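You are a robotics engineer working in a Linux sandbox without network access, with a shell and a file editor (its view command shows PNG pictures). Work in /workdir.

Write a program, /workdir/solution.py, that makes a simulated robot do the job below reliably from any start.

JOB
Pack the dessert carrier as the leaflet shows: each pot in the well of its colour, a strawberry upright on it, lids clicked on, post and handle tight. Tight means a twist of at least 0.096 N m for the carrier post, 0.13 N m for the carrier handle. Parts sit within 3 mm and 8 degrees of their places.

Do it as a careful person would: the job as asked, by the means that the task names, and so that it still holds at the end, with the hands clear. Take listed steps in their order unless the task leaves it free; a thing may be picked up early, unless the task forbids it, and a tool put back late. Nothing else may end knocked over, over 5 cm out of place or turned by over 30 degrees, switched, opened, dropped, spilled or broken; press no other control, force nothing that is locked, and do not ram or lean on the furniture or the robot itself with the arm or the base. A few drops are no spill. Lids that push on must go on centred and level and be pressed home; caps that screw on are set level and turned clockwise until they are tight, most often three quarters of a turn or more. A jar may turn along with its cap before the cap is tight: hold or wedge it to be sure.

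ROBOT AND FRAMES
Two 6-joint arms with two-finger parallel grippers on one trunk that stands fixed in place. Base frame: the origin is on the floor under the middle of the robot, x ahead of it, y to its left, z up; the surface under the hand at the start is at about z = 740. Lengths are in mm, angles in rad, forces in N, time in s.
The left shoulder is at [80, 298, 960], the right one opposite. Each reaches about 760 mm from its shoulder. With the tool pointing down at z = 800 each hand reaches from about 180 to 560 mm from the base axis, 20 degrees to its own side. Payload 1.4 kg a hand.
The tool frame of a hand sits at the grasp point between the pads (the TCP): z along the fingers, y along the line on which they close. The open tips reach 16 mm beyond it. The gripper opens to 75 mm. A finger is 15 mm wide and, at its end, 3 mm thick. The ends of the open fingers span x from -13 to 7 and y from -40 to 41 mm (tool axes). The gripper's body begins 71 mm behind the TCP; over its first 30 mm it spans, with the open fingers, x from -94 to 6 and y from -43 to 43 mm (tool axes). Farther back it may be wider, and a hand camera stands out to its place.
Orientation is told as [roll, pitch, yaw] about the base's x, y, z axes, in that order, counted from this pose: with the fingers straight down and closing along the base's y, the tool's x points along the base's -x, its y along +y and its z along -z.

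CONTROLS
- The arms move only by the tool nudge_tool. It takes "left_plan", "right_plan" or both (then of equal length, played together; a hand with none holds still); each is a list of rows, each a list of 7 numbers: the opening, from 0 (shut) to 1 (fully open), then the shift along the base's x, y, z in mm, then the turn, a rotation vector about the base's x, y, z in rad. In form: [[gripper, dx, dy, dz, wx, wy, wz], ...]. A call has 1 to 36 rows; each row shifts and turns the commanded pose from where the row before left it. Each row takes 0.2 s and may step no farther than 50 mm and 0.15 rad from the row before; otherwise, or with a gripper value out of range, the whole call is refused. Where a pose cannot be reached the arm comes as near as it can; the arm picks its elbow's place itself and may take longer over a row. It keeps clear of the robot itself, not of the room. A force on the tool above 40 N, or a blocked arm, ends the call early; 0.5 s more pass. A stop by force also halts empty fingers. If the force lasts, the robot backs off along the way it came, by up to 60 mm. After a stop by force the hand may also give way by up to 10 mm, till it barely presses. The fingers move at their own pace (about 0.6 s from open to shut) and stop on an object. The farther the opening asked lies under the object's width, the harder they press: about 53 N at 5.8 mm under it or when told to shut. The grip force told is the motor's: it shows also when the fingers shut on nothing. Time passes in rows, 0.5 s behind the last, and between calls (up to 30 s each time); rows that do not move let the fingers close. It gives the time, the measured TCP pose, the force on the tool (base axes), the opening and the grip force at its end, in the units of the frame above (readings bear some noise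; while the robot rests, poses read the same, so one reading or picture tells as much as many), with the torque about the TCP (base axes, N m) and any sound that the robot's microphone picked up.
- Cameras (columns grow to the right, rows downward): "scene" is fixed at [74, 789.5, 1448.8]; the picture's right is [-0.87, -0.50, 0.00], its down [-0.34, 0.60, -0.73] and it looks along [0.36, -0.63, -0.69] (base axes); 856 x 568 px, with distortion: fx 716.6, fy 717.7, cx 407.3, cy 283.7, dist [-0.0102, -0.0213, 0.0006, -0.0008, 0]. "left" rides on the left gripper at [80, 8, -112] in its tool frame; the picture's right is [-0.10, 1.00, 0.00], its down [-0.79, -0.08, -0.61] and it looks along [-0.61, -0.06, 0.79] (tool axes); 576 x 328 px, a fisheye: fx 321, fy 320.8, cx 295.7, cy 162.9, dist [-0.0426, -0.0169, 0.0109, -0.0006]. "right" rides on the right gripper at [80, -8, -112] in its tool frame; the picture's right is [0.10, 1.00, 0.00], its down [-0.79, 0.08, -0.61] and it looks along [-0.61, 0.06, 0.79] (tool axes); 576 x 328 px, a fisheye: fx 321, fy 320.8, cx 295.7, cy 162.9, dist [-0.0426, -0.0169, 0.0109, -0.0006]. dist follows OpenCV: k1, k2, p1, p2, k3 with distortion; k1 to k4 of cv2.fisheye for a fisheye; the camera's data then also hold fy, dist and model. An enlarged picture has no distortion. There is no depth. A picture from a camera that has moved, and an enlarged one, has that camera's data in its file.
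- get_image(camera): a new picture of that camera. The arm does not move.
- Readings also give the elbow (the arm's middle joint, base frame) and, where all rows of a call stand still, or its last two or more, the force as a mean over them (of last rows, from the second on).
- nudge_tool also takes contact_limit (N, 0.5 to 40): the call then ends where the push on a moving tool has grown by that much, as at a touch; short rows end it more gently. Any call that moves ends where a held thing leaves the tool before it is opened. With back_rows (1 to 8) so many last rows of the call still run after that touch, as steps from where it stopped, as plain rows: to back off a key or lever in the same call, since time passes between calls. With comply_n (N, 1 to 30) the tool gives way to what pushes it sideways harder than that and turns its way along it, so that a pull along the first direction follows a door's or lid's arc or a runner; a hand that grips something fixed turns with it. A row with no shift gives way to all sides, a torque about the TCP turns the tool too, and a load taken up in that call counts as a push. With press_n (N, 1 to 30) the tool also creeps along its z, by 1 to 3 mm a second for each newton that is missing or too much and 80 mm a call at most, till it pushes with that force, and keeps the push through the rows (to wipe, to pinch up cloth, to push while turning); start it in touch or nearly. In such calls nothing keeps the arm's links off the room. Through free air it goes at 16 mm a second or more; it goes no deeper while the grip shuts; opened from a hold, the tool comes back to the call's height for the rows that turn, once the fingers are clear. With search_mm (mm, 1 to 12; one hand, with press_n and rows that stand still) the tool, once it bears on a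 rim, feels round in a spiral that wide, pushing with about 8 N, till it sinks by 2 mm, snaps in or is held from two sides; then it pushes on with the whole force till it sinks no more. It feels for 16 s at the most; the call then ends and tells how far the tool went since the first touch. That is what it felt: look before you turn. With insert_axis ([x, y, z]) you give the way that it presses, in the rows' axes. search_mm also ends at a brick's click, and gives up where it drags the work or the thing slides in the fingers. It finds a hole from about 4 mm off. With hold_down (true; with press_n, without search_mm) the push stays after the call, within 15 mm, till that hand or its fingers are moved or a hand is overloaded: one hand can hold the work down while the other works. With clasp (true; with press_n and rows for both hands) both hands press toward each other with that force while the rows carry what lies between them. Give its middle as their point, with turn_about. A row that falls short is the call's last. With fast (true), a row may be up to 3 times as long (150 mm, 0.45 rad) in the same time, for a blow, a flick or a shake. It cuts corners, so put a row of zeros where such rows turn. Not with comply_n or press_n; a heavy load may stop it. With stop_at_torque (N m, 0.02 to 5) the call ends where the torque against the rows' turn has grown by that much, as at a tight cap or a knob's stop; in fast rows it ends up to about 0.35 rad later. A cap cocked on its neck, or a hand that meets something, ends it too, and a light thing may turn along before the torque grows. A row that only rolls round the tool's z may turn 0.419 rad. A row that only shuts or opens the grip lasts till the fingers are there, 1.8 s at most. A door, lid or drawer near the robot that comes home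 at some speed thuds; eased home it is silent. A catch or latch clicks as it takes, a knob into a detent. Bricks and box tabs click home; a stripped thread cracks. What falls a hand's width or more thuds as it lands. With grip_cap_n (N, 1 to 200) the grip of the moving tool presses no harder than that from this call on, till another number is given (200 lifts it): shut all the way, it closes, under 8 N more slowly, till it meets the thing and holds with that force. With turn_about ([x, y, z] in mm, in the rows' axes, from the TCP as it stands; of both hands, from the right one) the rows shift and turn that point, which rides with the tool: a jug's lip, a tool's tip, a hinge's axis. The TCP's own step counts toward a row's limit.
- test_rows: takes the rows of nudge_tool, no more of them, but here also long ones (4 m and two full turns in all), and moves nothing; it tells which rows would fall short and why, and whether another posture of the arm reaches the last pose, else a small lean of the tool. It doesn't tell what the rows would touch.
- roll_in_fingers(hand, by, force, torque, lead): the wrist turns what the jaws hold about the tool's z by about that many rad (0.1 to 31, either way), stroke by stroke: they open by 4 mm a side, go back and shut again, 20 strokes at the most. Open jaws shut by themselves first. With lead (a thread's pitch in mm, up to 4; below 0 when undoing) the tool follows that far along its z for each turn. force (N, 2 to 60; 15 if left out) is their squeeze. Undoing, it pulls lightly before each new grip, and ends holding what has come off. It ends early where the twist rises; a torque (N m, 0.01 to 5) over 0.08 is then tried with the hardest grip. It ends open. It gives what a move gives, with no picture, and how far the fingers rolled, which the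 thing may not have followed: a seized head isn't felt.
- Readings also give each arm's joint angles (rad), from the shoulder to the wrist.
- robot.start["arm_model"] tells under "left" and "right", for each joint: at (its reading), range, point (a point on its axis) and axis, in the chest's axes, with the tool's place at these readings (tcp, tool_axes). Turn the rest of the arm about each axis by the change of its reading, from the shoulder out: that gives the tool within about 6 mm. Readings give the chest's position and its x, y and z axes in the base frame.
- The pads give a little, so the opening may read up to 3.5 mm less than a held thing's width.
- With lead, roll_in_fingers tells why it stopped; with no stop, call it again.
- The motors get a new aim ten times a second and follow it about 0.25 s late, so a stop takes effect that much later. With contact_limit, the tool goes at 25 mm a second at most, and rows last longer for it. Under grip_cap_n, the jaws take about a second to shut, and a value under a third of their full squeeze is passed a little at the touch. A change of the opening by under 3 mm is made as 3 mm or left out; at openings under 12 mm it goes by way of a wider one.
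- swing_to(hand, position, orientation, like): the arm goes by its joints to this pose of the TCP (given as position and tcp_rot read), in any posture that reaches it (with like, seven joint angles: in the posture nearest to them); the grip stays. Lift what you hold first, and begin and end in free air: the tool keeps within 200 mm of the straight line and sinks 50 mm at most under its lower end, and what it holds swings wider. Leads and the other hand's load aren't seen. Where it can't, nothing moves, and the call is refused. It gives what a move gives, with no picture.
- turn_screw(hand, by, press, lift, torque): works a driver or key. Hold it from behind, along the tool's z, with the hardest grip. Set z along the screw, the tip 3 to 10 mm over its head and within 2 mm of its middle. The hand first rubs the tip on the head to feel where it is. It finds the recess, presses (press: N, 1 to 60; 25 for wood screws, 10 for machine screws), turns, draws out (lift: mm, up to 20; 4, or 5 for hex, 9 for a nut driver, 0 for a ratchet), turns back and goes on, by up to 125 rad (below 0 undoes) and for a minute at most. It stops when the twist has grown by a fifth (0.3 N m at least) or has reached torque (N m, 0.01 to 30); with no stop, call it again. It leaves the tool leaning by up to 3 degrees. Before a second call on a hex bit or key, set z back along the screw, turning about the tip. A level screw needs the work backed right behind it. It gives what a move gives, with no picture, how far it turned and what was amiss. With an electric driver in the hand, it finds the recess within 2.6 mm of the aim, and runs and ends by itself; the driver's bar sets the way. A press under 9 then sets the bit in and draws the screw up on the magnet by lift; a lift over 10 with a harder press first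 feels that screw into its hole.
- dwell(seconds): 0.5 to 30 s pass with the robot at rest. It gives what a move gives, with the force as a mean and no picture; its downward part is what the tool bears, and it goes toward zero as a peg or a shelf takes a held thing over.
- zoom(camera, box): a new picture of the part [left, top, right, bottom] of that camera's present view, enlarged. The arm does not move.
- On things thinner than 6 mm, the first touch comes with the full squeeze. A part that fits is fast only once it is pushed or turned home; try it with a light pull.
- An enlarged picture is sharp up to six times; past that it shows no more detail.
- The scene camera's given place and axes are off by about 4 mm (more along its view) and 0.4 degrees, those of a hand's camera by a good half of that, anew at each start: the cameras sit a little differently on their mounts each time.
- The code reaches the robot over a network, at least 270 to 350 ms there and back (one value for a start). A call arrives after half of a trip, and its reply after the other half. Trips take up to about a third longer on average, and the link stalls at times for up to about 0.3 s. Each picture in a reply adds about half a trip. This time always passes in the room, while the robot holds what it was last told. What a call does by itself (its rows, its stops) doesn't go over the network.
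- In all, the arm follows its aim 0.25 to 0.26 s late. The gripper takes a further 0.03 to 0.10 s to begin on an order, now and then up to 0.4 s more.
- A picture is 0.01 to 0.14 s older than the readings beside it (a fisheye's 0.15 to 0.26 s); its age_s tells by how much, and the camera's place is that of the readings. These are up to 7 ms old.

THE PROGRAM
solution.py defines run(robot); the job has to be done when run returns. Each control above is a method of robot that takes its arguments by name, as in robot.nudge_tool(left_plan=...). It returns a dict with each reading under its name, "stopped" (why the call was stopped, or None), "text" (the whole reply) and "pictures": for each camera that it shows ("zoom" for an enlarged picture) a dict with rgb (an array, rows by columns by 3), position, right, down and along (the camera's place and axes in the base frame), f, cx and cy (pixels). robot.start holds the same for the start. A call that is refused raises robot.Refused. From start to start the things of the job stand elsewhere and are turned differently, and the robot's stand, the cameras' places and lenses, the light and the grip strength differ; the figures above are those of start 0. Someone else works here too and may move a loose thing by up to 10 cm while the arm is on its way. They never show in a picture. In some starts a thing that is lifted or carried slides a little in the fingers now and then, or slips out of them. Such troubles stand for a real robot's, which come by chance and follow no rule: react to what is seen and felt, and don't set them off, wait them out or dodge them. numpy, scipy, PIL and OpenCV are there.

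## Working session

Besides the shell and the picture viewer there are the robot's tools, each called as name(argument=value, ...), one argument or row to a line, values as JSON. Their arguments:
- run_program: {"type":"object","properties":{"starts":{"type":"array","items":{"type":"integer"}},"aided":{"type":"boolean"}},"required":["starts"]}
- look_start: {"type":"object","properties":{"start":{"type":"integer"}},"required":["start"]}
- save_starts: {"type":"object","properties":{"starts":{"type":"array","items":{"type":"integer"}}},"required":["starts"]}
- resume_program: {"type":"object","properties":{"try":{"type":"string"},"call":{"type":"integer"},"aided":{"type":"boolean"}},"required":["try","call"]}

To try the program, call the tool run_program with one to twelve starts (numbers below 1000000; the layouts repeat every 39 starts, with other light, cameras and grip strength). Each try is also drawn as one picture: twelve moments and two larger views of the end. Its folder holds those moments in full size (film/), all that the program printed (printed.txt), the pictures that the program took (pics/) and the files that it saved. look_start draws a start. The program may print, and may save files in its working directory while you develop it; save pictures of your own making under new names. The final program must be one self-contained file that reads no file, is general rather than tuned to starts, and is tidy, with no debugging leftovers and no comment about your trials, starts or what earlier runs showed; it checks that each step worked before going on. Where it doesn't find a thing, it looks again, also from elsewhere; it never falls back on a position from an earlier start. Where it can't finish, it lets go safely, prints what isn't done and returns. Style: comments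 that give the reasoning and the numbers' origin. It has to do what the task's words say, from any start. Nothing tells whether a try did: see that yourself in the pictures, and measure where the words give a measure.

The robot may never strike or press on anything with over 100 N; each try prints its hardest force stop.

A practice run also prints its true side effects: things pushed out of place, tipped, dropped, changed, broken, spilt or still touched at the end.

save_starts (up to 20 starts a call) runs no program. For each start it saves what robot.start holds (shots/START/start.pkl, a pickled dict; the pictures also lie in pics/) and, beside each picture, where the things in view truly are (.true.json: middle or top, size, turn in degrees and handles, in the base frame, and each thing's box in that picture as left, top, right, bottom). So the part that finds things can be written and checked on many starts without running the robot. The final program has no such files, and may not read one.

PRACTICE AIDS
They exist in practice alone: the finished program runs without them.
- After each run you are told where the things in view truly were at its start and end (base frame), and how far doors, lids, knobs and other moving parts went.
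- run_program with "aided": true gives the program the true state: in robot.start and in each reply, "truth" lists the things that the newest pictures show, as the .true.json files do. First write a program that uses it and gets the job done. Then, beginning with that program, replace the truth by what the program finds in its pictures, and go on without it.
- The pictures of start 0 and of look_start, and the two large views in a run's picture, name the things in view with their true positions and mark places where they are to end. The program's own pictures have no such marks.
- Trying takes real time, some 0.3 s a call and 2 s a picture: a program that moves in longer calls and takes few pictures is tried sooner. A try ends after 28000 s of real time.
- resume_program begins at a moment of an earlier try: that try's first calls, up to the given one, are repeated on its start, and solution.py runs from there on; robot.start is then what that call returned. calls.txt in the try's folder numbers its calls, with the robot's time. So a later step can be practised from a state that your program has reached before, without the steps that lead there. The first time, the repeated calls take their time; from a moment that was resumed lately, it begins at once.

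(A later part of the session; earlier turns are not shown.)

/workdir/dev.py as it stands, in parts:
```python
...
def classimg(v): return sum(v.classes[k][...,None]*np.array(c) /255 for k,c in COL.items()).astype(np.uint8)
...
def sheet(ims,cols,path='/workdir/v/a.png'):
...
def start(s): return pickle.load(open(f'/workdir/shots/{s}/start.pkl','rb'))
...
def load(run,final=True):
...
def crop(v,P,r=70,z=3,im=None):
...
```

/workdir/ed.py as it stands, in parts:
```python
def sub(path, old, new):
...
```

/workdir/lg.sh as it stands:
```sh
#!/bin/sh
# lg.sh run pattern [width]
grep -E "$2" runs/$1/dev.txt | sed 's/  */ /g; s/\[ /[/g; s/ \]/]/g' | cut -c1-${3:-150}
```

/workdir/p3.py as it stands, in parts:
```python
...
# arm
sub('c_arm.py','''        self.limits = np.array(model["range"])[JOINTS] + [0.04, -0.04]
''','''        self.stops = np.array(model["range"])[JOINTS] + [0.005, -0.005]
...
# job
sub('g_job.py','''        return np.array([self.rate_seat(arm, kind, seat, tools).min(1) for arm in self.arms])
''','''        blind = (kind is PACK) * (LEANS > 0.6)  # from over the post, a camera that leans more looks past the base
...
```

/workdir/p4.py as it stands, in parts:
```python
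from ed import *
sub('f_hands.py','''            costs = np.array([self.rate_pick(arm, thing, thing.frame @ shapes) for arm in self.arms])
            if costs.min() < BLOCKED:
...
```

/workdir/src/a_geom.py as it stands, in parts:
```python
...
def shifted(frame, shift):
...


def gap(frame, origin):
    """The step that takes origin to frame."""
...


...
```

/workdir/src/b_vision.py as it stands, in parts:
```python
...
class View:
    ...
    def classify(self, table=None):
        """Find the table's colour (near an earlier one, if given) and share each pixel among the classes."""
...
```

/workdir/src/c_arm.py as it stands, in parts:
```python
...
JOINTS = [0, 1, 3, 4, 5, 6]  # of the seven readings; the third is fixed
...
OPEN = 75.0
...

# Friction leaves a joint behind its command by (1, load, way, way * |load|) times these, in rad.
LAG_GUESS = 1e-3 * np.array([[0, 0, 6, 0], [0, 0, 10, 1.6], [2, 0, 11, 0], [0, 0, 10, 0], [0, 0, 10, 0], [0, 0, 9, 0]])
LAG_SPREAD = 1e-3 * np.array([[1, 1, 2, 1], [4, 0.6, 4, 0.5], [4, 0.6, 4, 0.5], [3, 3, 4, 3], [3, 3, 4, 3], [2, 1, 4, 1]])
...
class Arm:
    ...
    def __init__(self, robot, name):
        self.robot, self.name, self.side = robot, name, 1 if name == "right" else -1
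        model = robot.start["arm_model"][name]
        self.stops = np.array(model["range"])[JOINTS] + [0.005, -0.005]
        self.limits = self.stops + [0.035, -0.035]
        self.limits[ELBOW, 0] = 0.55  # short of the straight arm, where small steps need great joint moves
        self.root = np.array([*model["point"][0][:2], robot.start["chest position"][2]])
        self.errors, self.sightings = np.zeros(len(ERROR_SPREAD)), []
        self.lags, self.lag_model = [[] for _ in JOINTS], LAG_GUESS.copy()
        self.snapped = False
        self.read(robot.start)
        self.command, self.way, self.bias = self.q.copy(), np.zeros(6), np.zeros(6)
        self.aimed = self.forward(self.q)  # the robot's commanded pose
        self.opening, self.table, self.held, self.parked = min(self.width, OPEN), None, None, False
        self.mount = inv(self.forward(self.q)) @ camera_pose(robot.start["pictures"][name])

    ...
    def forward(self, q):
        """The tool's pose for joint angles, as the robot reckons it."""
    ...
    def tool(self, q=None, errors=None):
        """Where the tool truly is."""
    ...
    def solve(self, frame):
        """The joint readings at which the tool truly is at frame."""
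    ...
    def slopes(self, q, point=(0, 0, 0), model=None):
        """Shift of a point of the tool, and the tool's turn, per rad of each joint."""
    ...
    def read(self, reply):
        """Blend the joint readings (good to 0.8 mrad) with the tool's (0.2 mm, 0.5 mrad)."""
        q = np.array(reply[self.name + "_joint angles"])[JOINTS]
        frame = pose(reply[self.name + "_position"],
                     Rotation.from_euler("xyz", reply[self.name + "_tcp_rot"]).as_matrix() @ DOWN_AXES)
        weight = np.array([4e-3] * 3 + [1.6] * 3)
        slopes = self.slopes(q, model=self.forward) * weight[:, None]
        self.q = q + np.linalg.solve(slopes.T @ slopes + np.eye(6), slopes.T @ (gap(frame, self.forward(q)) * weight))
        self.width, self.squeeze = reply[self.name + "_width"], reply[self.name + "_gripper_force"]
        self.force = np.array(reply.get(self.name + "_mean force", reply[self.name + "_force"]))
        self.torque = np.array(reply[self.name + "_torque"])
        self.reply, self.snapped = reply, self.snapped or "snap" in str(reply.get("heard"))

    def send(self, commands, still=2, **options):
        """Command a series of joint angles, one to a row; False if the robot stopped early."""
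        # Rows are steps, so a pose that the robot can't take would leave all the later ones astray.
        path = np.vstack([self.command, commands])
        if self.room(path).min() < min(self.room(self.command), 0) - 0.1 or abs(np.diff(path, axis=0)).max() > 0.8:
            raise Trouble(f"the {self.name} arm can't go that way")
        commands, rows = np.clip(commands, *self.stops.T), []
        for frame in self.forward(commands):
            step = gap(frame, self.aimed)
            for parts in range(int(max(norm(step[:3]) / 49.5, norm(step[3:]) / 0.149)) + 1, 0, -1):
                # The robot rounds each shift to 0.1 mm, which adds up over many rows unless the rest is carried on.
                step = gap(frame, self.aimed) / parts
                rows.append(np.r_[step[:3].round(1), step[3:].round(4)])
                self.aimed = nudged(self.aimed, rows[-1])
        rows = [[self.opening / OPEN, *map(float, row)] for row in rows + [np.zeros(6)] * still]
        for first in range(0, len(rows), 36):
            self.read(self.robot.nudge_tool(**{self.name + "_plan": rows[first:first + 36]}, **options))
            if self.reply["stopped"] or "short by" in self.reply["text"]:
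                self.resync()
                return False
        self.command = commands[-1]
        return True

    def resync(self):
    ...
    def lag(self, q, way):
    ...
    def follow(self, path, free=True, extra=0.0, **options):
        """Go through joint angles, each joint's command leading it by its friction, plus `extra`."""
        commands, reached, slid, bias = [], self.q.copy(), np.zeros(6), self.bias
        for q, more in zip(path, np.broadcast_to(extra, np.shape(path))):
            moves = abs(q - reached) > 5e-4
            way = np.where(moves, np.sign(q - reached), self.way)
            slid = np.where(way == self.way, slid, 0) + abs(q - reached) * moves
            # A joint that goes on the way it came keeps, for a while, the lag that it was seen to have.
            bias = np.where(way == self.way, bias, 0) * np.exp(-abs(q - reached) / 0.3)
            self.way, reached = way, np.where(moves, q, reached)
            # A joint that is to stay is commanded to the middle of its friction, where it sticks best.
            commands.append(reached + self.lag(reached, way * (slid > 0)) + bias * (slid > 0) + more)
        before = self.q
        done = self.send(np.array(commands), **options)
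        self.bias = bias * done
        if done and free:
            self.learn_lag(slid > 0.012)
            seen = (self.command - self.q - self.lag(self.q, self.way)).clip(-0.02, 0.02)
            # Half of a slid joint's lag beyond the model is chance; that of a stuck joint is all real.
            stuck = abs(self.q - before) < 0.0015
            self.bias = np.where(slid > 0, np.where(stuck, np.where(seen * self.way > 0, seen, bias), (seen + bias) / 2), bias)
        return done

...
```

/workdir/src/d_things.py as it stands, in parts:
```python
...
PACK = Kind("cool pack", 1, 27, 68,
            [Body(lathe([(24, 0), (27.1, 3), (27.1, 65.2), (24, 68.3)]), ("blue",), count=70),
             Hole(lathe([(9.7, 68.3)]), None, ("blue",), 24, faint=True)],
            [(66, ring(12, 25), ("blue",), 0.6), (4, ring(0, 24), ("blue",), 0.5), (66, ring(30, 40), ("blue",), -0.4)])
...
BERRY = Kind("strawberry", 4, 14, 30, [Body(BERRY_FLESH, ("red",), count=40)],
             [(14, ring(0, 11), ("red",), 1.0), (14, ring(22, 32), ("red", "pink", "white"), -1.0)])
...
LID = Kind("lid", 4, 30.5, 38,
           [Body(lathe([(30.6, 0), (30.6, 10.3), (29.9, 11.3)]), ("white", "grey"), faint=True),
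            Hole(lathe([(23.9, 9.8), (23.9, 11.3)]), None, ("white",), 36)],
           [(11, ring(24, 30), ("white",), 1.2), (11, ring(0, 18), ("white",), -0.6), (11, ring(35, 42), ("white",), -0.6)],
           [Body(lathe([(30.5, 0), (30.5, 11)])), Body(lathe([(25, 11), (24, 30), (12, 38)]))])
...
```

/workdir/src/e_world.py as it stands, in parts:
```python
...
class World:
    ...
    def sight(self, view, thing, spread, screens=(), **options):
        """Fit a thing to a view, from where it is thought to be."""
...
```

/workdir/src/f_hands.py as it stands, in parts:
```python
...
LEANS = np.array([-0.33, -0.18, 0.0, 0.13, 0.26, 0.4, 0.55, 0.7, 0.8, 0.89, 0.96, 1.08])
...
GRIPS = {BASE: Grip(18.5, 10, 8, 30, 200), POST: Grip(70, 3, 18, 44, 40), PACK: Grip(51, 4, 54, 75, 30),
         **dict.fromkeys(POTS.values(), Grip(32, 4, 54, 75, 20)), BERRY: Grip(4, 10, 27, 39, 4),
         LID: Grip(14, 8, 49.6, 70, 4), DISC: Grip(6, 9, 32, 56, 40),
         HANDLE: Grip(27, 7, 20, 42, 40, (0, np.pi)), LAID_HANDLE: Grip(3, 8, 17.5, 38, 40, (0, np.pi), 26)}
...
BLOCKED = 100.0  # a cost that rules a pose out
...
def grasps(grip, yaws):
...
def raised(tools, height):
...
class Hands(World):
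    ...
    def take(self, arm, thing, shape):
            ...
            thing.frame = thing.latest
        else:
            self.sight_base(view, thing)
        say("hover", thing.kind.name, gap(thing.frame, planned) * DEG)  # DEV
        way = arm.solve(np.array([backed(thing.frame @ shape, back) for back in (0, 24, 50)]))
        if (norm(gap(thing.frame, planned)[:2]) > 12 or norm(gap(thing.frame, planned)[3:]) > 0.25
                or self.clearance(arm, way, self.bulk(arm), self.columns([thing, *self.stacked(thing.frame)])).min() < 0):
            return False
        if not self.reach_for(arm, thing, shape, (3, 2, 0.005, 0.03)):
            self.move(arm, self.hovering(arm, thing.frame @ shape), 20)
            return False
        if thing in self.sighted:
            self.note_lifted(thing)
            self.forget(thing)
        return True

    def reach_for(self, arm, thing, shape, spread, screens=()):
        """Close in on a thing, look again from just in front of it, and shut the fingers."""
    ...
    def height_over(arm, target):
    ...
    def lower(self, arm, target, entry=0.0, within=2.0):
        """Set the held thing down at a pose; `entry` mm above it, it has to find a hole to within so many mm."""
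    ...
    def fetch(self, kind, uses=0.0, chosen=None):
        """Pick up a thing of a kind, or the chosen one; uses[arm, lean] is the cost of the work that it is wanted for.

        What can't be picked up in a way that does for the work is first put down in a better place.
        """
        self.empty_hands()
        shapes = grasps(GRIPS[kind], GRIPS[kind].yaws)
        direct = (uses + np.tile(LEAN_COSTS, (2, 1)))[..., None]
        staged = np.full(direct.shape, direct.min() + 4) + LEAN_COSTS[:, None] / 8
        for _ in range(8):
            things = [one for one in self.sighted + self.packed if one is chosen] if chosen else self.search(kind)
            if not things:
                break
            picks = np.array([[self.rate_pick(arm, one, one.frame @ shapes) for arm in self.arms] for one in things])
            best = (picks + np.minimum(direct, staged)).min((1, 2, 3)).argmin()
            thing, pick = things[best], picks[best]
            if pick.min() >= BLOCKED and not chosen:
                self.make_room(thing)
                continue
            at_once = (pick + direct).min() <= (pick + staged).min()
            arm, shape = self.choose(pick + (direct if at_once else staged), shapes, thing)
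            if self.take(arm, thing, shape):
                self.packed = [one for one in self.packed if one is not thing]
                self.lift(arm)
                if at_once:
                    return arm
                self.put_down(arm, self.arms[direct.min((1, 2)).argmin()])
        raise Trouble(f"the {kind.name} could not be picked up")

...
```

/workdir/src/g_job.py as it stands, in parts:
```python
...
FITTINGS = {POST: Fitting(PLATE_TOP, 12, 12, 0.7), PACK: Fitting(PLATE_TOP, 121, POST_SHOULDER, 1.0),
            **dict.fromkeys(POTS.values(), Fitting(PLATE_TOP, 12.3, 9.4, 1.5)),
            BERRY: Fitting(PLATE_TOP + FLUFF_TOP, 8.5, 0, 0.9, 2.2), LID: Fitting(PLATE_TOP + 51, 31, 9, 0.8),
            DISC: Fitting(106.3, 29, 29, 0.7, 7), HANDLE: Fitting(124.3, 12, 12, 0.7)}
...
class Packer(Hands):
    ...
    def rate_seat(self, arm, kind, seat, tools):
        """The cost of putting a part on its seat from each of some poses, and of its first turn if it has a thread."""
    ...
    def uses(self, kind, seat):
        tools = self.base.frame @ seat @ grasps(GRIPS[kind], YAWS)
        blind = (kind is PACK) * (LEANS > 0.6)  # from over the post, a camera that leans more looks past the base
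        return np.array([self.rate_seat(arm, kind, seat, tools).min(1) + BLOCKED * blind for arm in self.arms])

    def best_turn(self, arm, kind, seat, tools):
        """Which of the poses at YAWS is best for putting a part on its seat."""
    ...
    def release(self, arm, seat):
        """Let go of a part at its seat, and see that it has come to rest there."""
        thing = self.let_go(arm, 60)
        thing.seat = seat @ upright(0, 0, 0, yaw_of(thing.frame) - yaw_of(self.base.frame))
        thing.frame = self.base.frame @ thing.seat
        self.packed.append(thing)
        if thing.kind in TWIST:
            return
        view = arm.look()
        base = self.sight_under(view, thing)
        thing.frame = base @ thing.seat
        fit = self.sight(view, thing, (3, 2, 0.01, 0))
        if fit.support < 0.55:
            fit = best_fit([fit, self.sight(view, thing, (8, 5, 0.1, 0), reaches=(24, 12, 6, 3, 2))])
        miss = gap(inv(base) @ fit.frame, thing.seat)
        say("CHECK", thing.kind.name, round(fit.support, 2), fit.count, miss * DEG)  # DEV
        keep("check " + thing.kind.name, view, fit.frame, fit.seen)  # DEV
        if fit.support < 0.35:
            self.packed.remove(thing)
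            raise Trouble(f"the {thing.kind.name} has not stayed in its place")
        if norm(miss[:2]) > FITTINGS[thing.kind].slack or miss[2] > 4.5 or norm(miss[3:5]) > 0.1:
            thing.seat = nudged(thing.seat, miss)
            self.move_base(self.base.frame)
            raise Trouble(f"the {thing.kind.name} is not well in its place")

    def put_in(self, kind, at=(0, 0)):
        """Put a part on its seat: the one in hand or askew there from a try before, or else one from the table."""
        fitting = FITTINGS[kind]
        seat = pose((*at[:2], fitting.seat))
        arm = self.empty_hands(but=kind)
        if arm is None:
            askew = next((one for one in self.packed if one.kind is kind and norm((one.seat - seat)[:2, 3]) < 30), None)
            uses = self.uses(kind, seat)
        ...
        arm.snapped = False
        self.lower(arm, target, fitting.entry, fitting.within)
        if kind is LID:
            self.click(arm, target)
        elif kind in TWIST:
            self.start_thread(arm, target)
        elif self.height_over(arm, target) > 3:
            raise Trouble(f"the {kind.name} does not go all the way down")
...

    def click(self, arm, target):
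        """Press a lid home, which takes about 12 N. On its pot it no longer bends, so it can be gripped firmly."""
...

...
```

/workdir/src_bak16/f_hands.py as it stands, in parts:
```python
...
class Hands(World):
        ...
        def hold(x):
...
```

```bash
cd /workdir && cp -r src src_bak17 && cat ed.py && python3 - <<'E'
from ed import *
sub('c_arm.py',"""# Friction leaves a joint behind its command by (1, load, way, way * |load|) times these, in rad.
LAG_GUESS = 1e-3 * np.array([[0, 0, 6, 0], [0, 0, 10, 1.6], [2, 0, 11, 0], [0, 0, 10, 0], [0, 0, 10, 0], [0, 0, 9, 0]])""",
"""# A link trails its motor by the joint's play (rad; gravity takes it up in the loaded joints) and by a share
# of the motor's own lag. Both are fitted to pairs of pictures of the base, taken after moves in opposite ways.
PLAY, GIVE = 1e-3 * np.array([3.0, 0.2, 0, 0.4, 0.7, 0.3]), 0.046

# Friction and play leave a link behind its command by (1, load, way, way * |load|) times these, in rad.
LAG_GUESS = 1e-3 * np.array([[0, 0, 9.3, 0], [0, 0, 10.6, 1.7], [2, 0, 11.5, 0], [0, 0, 11, 0], [0, 0, 11, 0], [0, 0, 9.7, 0]])""")
sub('c_arm.py',"""        self.snapped = False
        self.read(robot.start)
        self.command, self.way, self.bias = self.q.copy(), np.zeros(6), np.zeros(6)
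        self.aimed = self.forward(self.q)  # the robot's commanded pose
""","""        self.snapped, self.way, self.bias = False, np.zeros(6), np.zeros(6)
        self.q = self.command = np.array(robot.start[name + "_joint angles"])[JOINTS]
        self.read(robot.start)
        self.aimed = self.forward(self.motors)  # the robot's commanded pose
""")
sub('c_arm.py',"""        self.q = q + np.linalg.solve(slopes.T @ slopes + np.eye(6), slopes.T @ (gap(frame, self.forward(q)) * weight))
""","""        q = q + np.linalg.solve(slopes.T @ slopes + np.eye(6), slopes.T @ (gap(frame, self.forward(q)) * weight))
        self.motors = q - GIVE * (self.command - q).clip(-0.06, 0.06)
        self.q = self.q.clip(self.motors - PLAY, self.motors + PLAY)
""")
sub('c_arm.py',"""        rows = [[self.opening / OPEN, *map(float, row)] for row in rows + [np.zeros(6)] * still]
""","""        rows = [[self.opening / OPEN, *map(float, row)] for row in rows + [np.zeros(6)] * still]
        self.command = commands[-1]
""")
sub('c_arm.py',"""        self.command = commands[-1]
        return True
""","""        return True
""")
sub('c_arm.py',"""        self.bias = bias * done
        if done and free:
""","""        self.bias = bias * done
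        if done:  # each link has been dragged along from where its joint last turned back
            self.q = (reached - self.way * slid).clip(self.motors - PLAY, self.motors + PLAY)
        if done and free:
""")
sub('f_hands.py',"""        if not self.reach_for(arm, thing, shape, (3, 2, 0.005, 0.03)):""","""        if not self.reach_for(arm, thing, shape, (3, 0.6 if thing in self.packed else 2, 0.005, 0.03)):""")
sub('f_hands.py',"""        shapes = grasps(GRIPS[kind], GRIPS[kind].yaws)
        direct =""","""        shapes = grasps(GRIPS[kind], GRIPS[kind].yaws)
        if kind is BERRY and chosen in self.packed:  # the open fingers have to stay above the pot's rim
            shapes = raised(shapes, 5.5)
        direct =""")
sub('g_job.py',"""        fit = self.sight(view, thing, (3, 2, 0.01, 0))
""","""        fit = self.sight(view, thing, (3, 0.4 if thing.kind is BERRY else 2, 0.01, 0))  # a berry can't hang on a rim
""")
sub('g_job.py',"""        self.lower(arm, target, fitting.entry, fitting.within)
        if kind is LID:
            self.click(arm, target)
""","""        self.lower(arm, target, fitting.entry, fitting.within)
        if kind is BERRY:
            self.centre_by_touch(arm, target)
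        elif kind is LID:
            self.click(arm, target)
""")
sub('g_job.py',"""    def click(self, arm, target):""",'''    def centre_by_touch(self, arm, target):
        """A picture tells poorly how far along the line of sight a berry is; the height at which it touches down does."""
        for _ in range(2):
            # Pressed lightly on the fluff it reads 0.8 mm low, and the arm's give hides a quarter of any error.
            error = (self.height_over(arm, target) + 0.8) / 0.75
            if abs(error) < 1.5:
                return
            ray = arm.held.hold[:3, 3] - arm.mount[:3, 3]
            arm.held.hold = shifted(arm.held.hold, -ray * np.clip(error, -4, 4) / (arm.tool()[2, :3] @ ray))
            self.lower(arm, target, within=FITTINGS[BERRY].within)

    def click(self, arm, target):''')
sub('g_job.py',"""        blind = (kind is PACK) * (LEANS > 0.6)  # from over the post, a camera that leans more looks past the base
        return np.array([self.rate_seat(arm, kind, seat, tools).min(1) + BLOCKED * blind for arm in self.arms])
""","""        blind = (kind is PACK) * (LEANS > 0.6)  # from over the post, a camera that leans more looks past the base
        slant = (kind is BERRY) * 4 * LEANS.clip(0)  # no hole guides a berry, and the steeper the view the truer the aim
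        return np.array([self.rate_seat(arm, kind, seat, tools).min(1) + BLOCKED * blind + slant for arm in self.arms])
""")
E
cat t_fall.py; for s in 44 46 47 48 49 69 62; do echo == $s; ./lg.sh 025_start$s 'FALLEN|TROUBLE' 120; done
```

```text
def sub(path, old, new):
    path='/workdir/src/'+path if not path.startswith('/') else path
    s=open(path).read()
    assert s.count(old)==1, (path, s.count(old), old)
    open(path,'w').write(s.replace(old,new))
def between(path, a, b, new):
    path='/workdir/src/'+path if not path.startswith('/') else path
    s=open(path).read(); i=s.index(a); j=s.index(b,i) if b else len(s)
    open(path,'w').write(s[:i]+new+s[j:])
exec(open('dev.py').read())
ims=[]
for run,n,P in (('024_start44',201,(413,441,767)),('024_start49',263,(483,29,767)),('024_start67',266,(548,380,767)),('024_start54',60,(430,-65,775))):
    V,_=load(run); seen=set(); C=[]
    for v in V:
        if int(v.tag.split()[0])>n and id(v.picture) not in seen:
            seen.add(id(v.picture)); u=v.project(np.array(P,float)); key=tuple((v.frame[:3,3]/25).round())
            if v.visible(u[None])[0] and 30<u[0]<546 and 25<u[1]<300 and key not in [c[2] for c in C]: C.append((norm(v.frame[:3,3]-P),v,key))
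    C.sort(key=lambda c:c[0])
    for d,v,_ in (C+C+C)[:5]:
        im=crop(v,P,55,3).copy(); cv2.putText(im,f'{run[-2:]} {v.tag[:14]} {d:.0f}',(3,15),0,.5,(0,0,255),1); ims.append(im)
sheet(ims,5)
== 44
184 FALLEN small strawberry [479.0, 345.0, 751.0] 126 -98.0
190 FALLEN chocolate fluff pot [752.0, 324.0, 767.0] 90 -103.0
196 FALLEN small strawberry [415.0, 430.0, 750.0] 121 -86.0
202 FALLEN small strawberry [299.0, 314.0, 750.0] 121 -93.0
206 FALLEN cool pack [609.0, 133.0, 767.0] 90 -5.0
213 FALLEN dome lid [385.0, -402.0, 759.0] 180 149.0
219 FALLEN carrier post [112.0, -350.0, 9.0] 90 114.0
219 FALLEN dome lid [326.0, -218.0, 759.0] 180 -170.0
== 46
189 FALLEN small strawberry [231.0, 446.0, 750.0] 124 -135.0
193 FALLEN small strawberry [492.0, 718.0, 12.0] 119 82.0
193 FALLEN cool pack [439.0, 220.0, 767.0] 90 124.0
199 FALLEN dome lid [462.0, 168.0, 19.0] 180 -106.0
200 FALLEN dome lid [609.0, -16.0, 759.0] 180 -52.0
206 FALLEN carrier post [200.0, -129.0, 749.0] 90 -60.0
== 47
216 FALLEN small strawberry [347.0, 132.0, 753.0] 91 81.0
222 FALLEN small strawberry [216.0, 215.0, 752.0] 101 25.0
226 FALLEN cool pack [499.0, 336.0, 767.0] 90 33.0
233 FALLEN dome lid [313.0, -287.0, 759.0] 180 51.0
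237 FALLEN carrier post [255.0, -204.0, 749.0] 90 -137.0
== 48
186 FALLEN strawberry fluff pot [623.0, 393.0, 767.0] 90 -68.0
192 FALLEN small strawberry [267.0, 126.0, 759.0] 94 7.0
196 FALLEN small strawberry [478.0, 111.0, 753.0] 94 40.0
203 FALLEN cool pack [380.0, -51.0, 794.0] 81 151.0
209 FALLEN carrier post [82.0, -606.0, 9.0] 90 -110.0
== 49
185 FALLEN lemon fluff pot [237.0, 52.0, 794.0] 52 12.0
192 FALLEN small strawberry [317.0, -6.0, 771.0] 61 179.0
199 FALLEN cool pack [380.0, 406.0, 767.0] 90 -123.0
206 FALLEN dome lid [425.0, -181.0, 759.0] 180 -55.0
== 69
188 FALLEN dome lid [319.0, -499.0, 759.0] 180 -52.0
194 FALLEN carrier post [211.0, -195.0, 749.0] 90 110.0
== 62
192 FALLEN strawberry fluff pot [366.0, 368.0, 767.0] 90 -156.0
198 FALLEN small strawberry [511.0, 470.0, 753.0] 94 -128.0
204 FALLEN small strawberry [382.0, 252.0, 753.0] 91 -113.0
210 FALLEN chocolate fluff pot [433.0, 180.0, 767.0] 90 89.0
216 FALLEN small strawberry [551.0, 116.0, 750.0] 128 102.0
222 FALLEN cool pack [284.0, 514.0, 767.0] 90 124.0
229 FALLEN dome lid [434.0, -73.0, 766.0] 109 -128.0
236 FALLEN carrier post [360.0, 76.0, 764.0] 90 -51.0
```

```bash
cd /workdir && cat > t_fall2.py <<'E'
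exec(open('dev.py').read())
ims=[]; pat=sys.argv[1]
for s in (44,46,47,48,49,69,62):
    V,_=load(f'025_start{s}')
    for v in V:
        if ' close ' in v.tag and any(p in v.tag for p in pat.split('|')):
            t=v.more[0]; c=crop(v,t['centre'],int(sys.argv[2]),2).copy()
            if len(sys.argv)>4: v.classify(v.tab); c=np.vstack([c,crop(v,t['centre'],int(sys.argv[2]),2,cv2.resize(classimg(v),None,fx=2,fy=2))])
            cv2.putText(c,f"{s} {v.tag[:3]} {t['tilt']}",(3,15),0,.5,(0,0,255),1); ims.append(c)
print(len(ims)); sheet(ims,int(sys.argv[3]))
E
python3 t_fall2.py 'pot|pack' 58 8; python3 - <<'E'
exec(open('/workdir/dev.py').read())
V,_=load('025_start62'); print([v.more[0] for v in V if 'close' in v.tag][0])
E
```

```text
33
{'name': 'strawberry fluff pot', 'centre': [366.0, 368.0, 767.0], 'size': [54.0, 54.0, 60.0], 'yaw': -156.0, 'tilt': 90, 'foot_top_z': [730.0, 804.0]}
```

View /workdir/v/a.png

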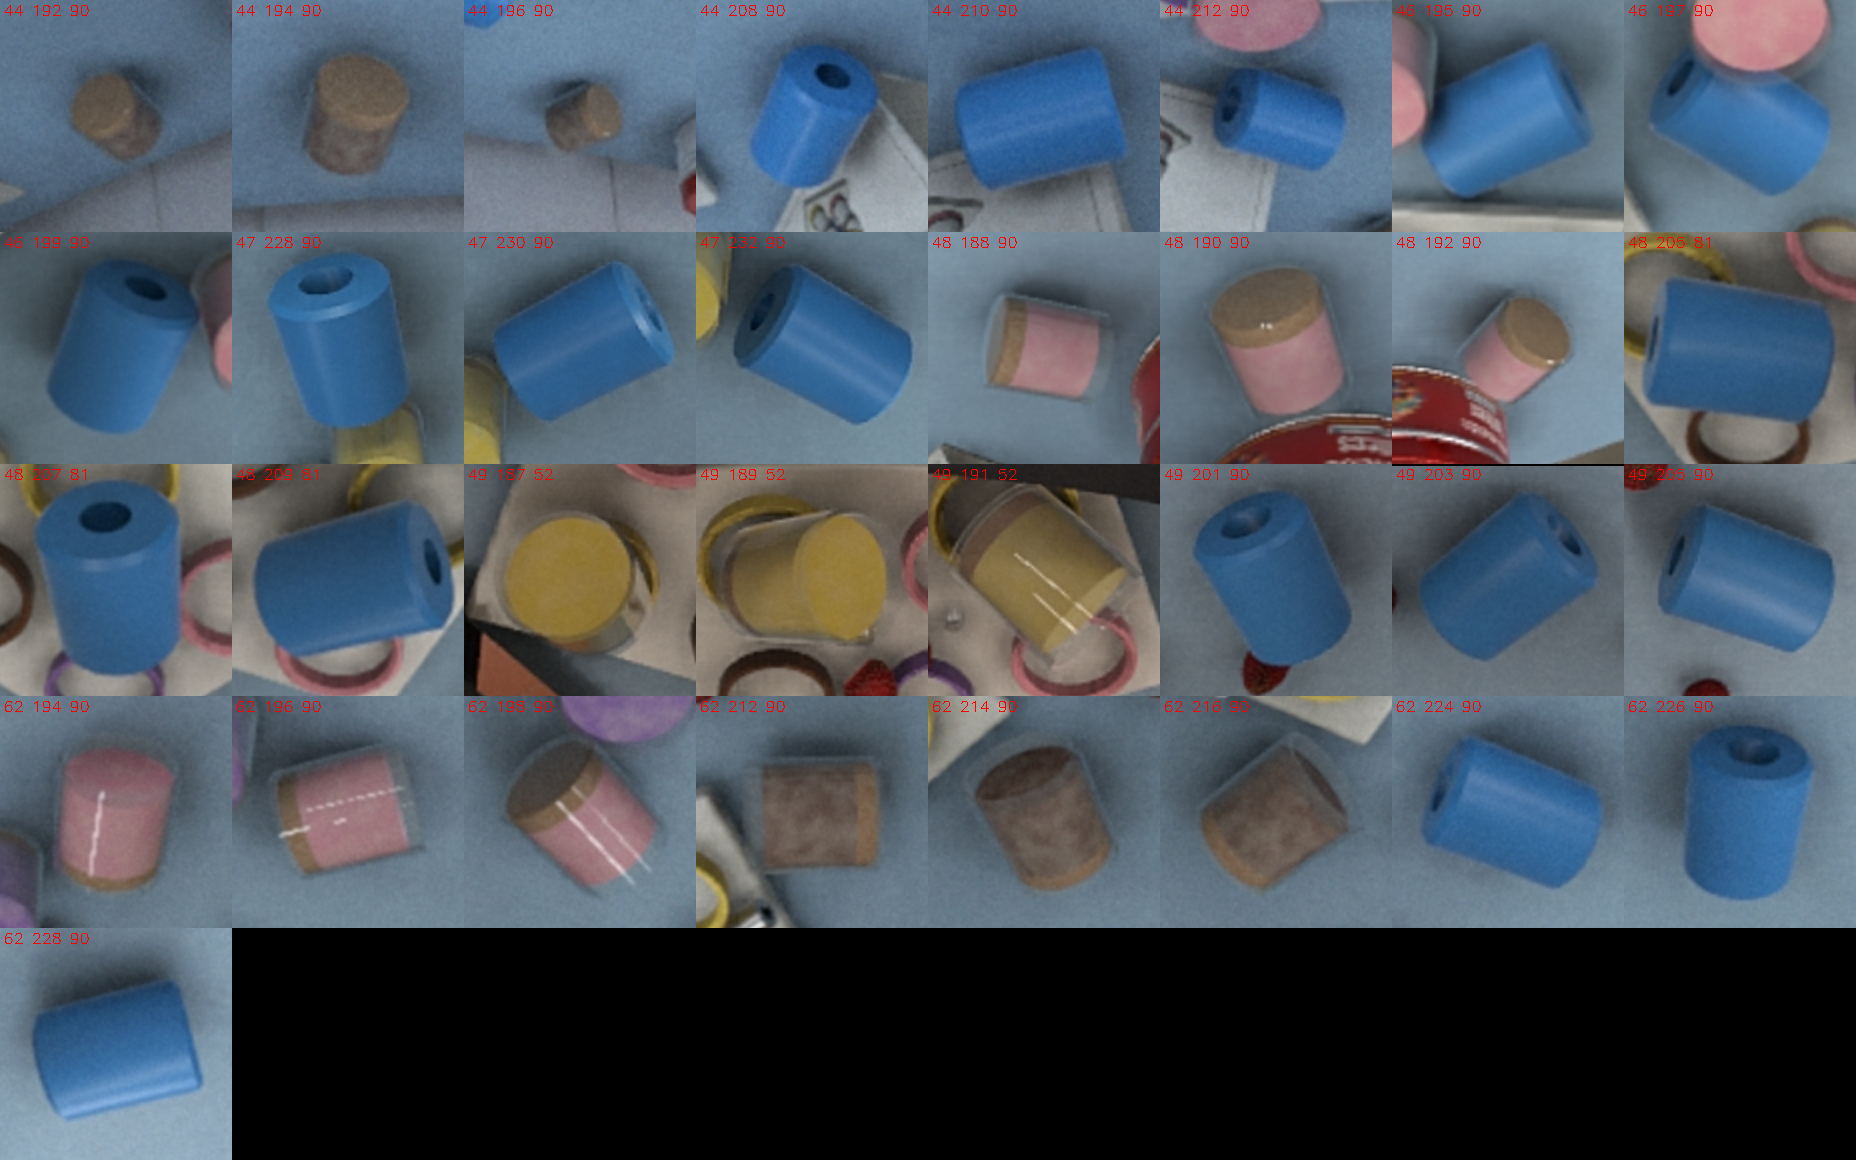

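```bash
cd /workdir && python3 t_fall2.py 'lid|post' 58 8 && cp v/a.png v/b.png && python3 t_fall2.py 'small' 30 12 c
```

```text
28
32
```

View /workdir/v/b.png

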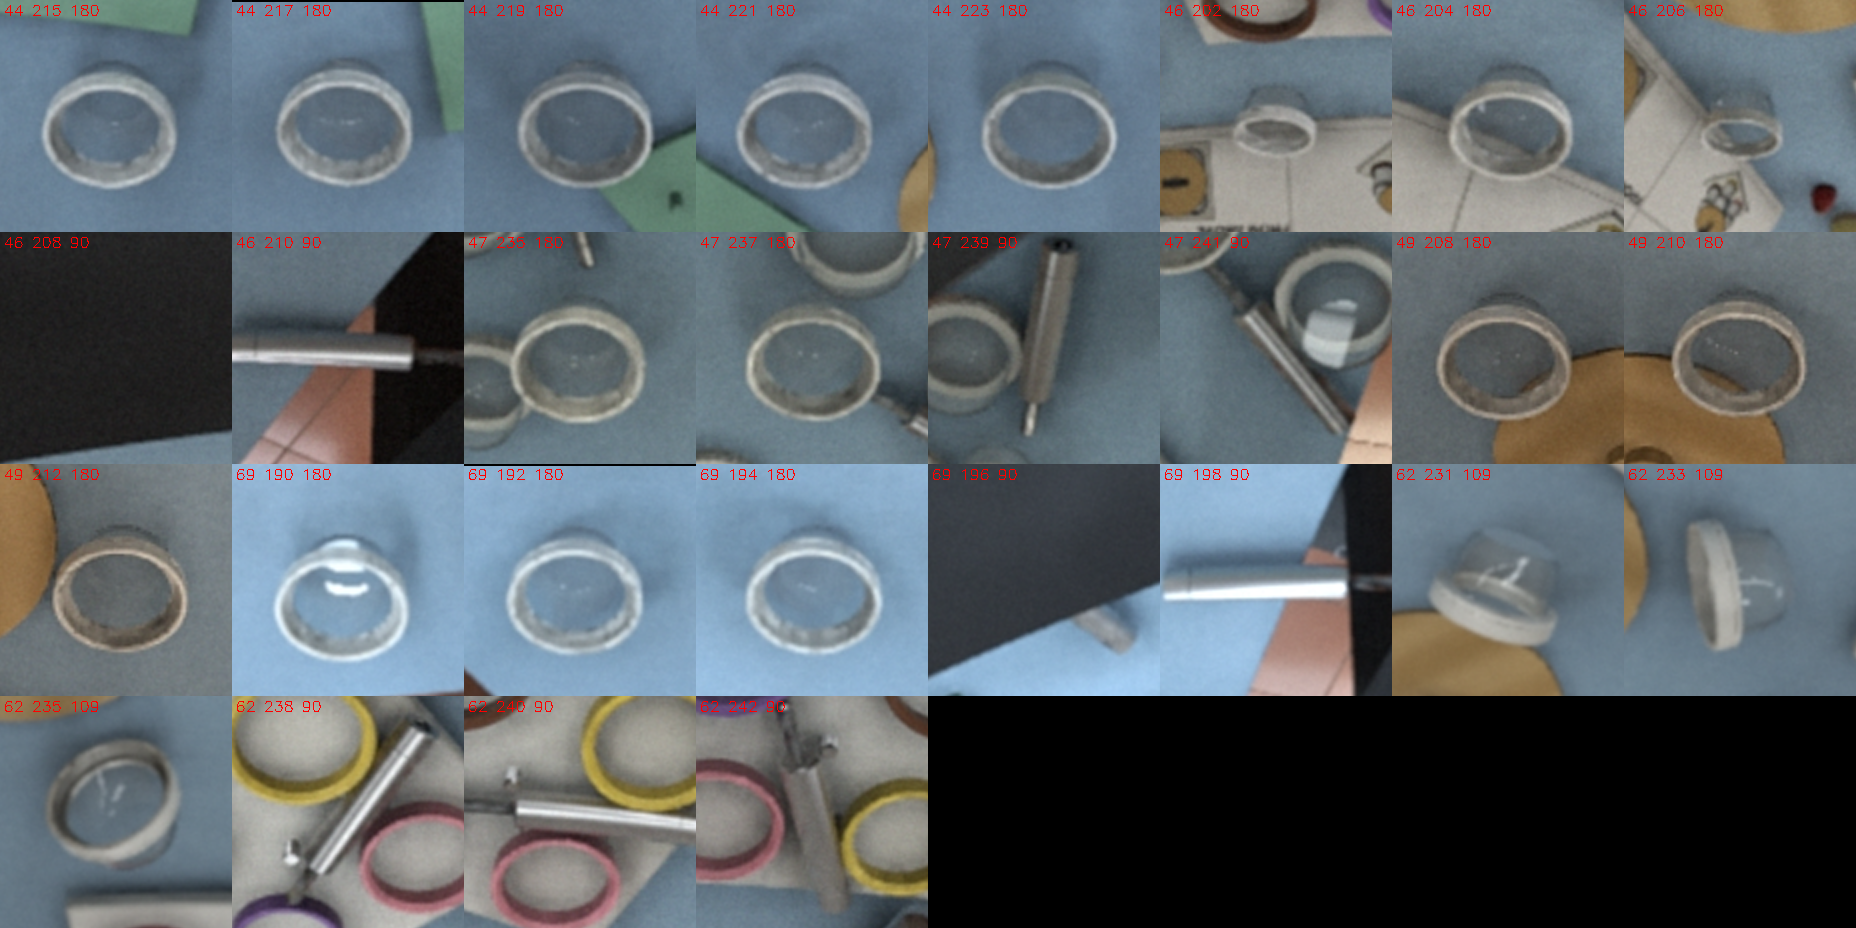

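View /workdir/v/a.png

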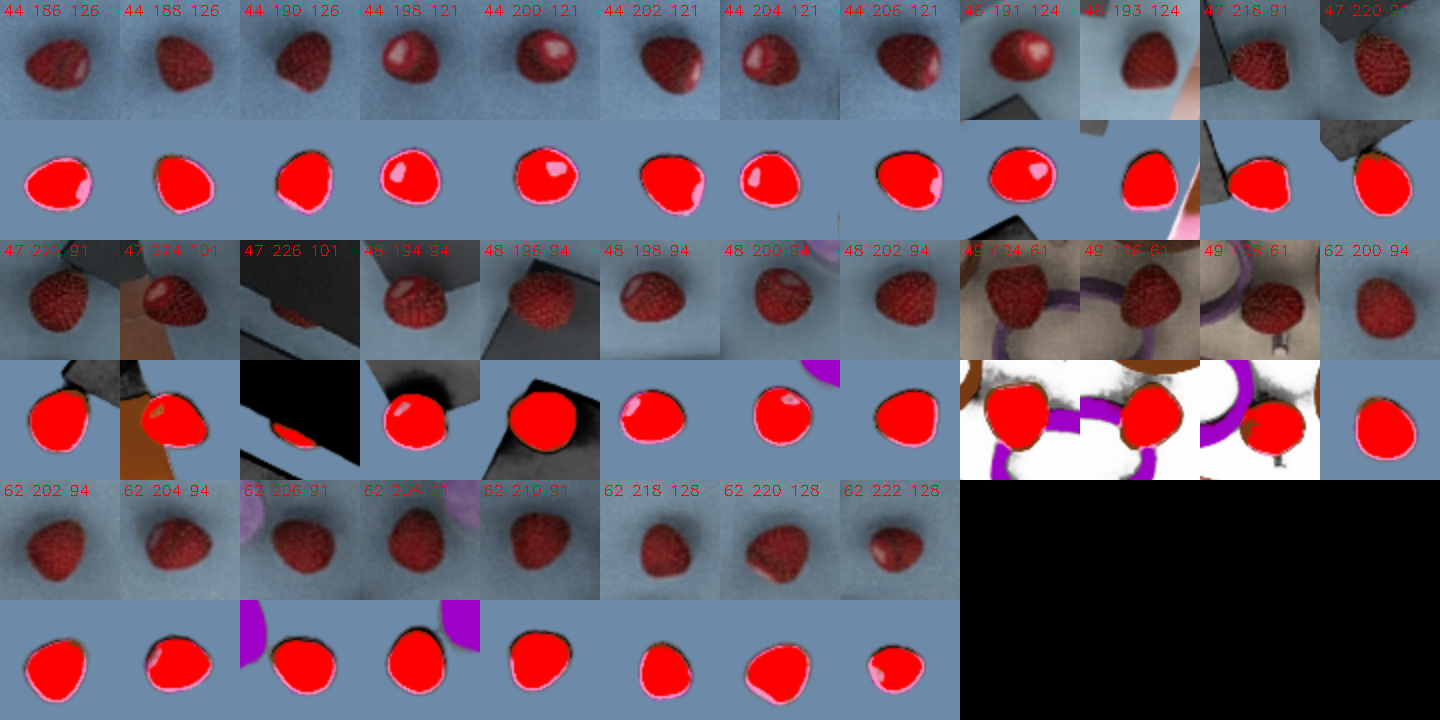

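```bash
cd /workdir && ls runs/025_start62/ck* | tr '\n' ' '; cat > t_cls.py <<'E'
exec(open('dev.py').read())
ims=[]
for s,pat in ((62,'post'),(47,'post'),(62,'lid'),(62,'pot'),(49,'pot'),(48,'pot'),(44,'pot')):
    V,_=load(f'025_start{s}')
    for v in V:
        if ' close ' in v.tag and pat in v.tag:
            t=v.more[0]; v.classify(v.tab); r=70 if pat=='post' else 50
            c=np.vstack([crop(v,t['centre'],r,2),crop(v,t['centre'],r,2,cv2.resize(classimg(v),None,fx=2,fy=2))]); ims.append(cv2.resize(c,(170,340),interpolation=cv2.INTER_AREA))
sheet(ims,11)
E
python3 t_cls.py
```

```text
runs/025_start62/ck_115.pkl runs/025_start62/ck_135.pkl runs/025_start62/ck_148.pkl runs/025_start62/ck_160.pkl runs/025_start62/ck_191.pkl runs/025_start62/ck_242.pkl runs/025_start62/ck_48.pkl runs/025_start62/ck_60.pkl runs/025_start62/ck_73.pkl runs/025_start62/ck_86.pkl runs/025_start62/ck_98.pkl 
```

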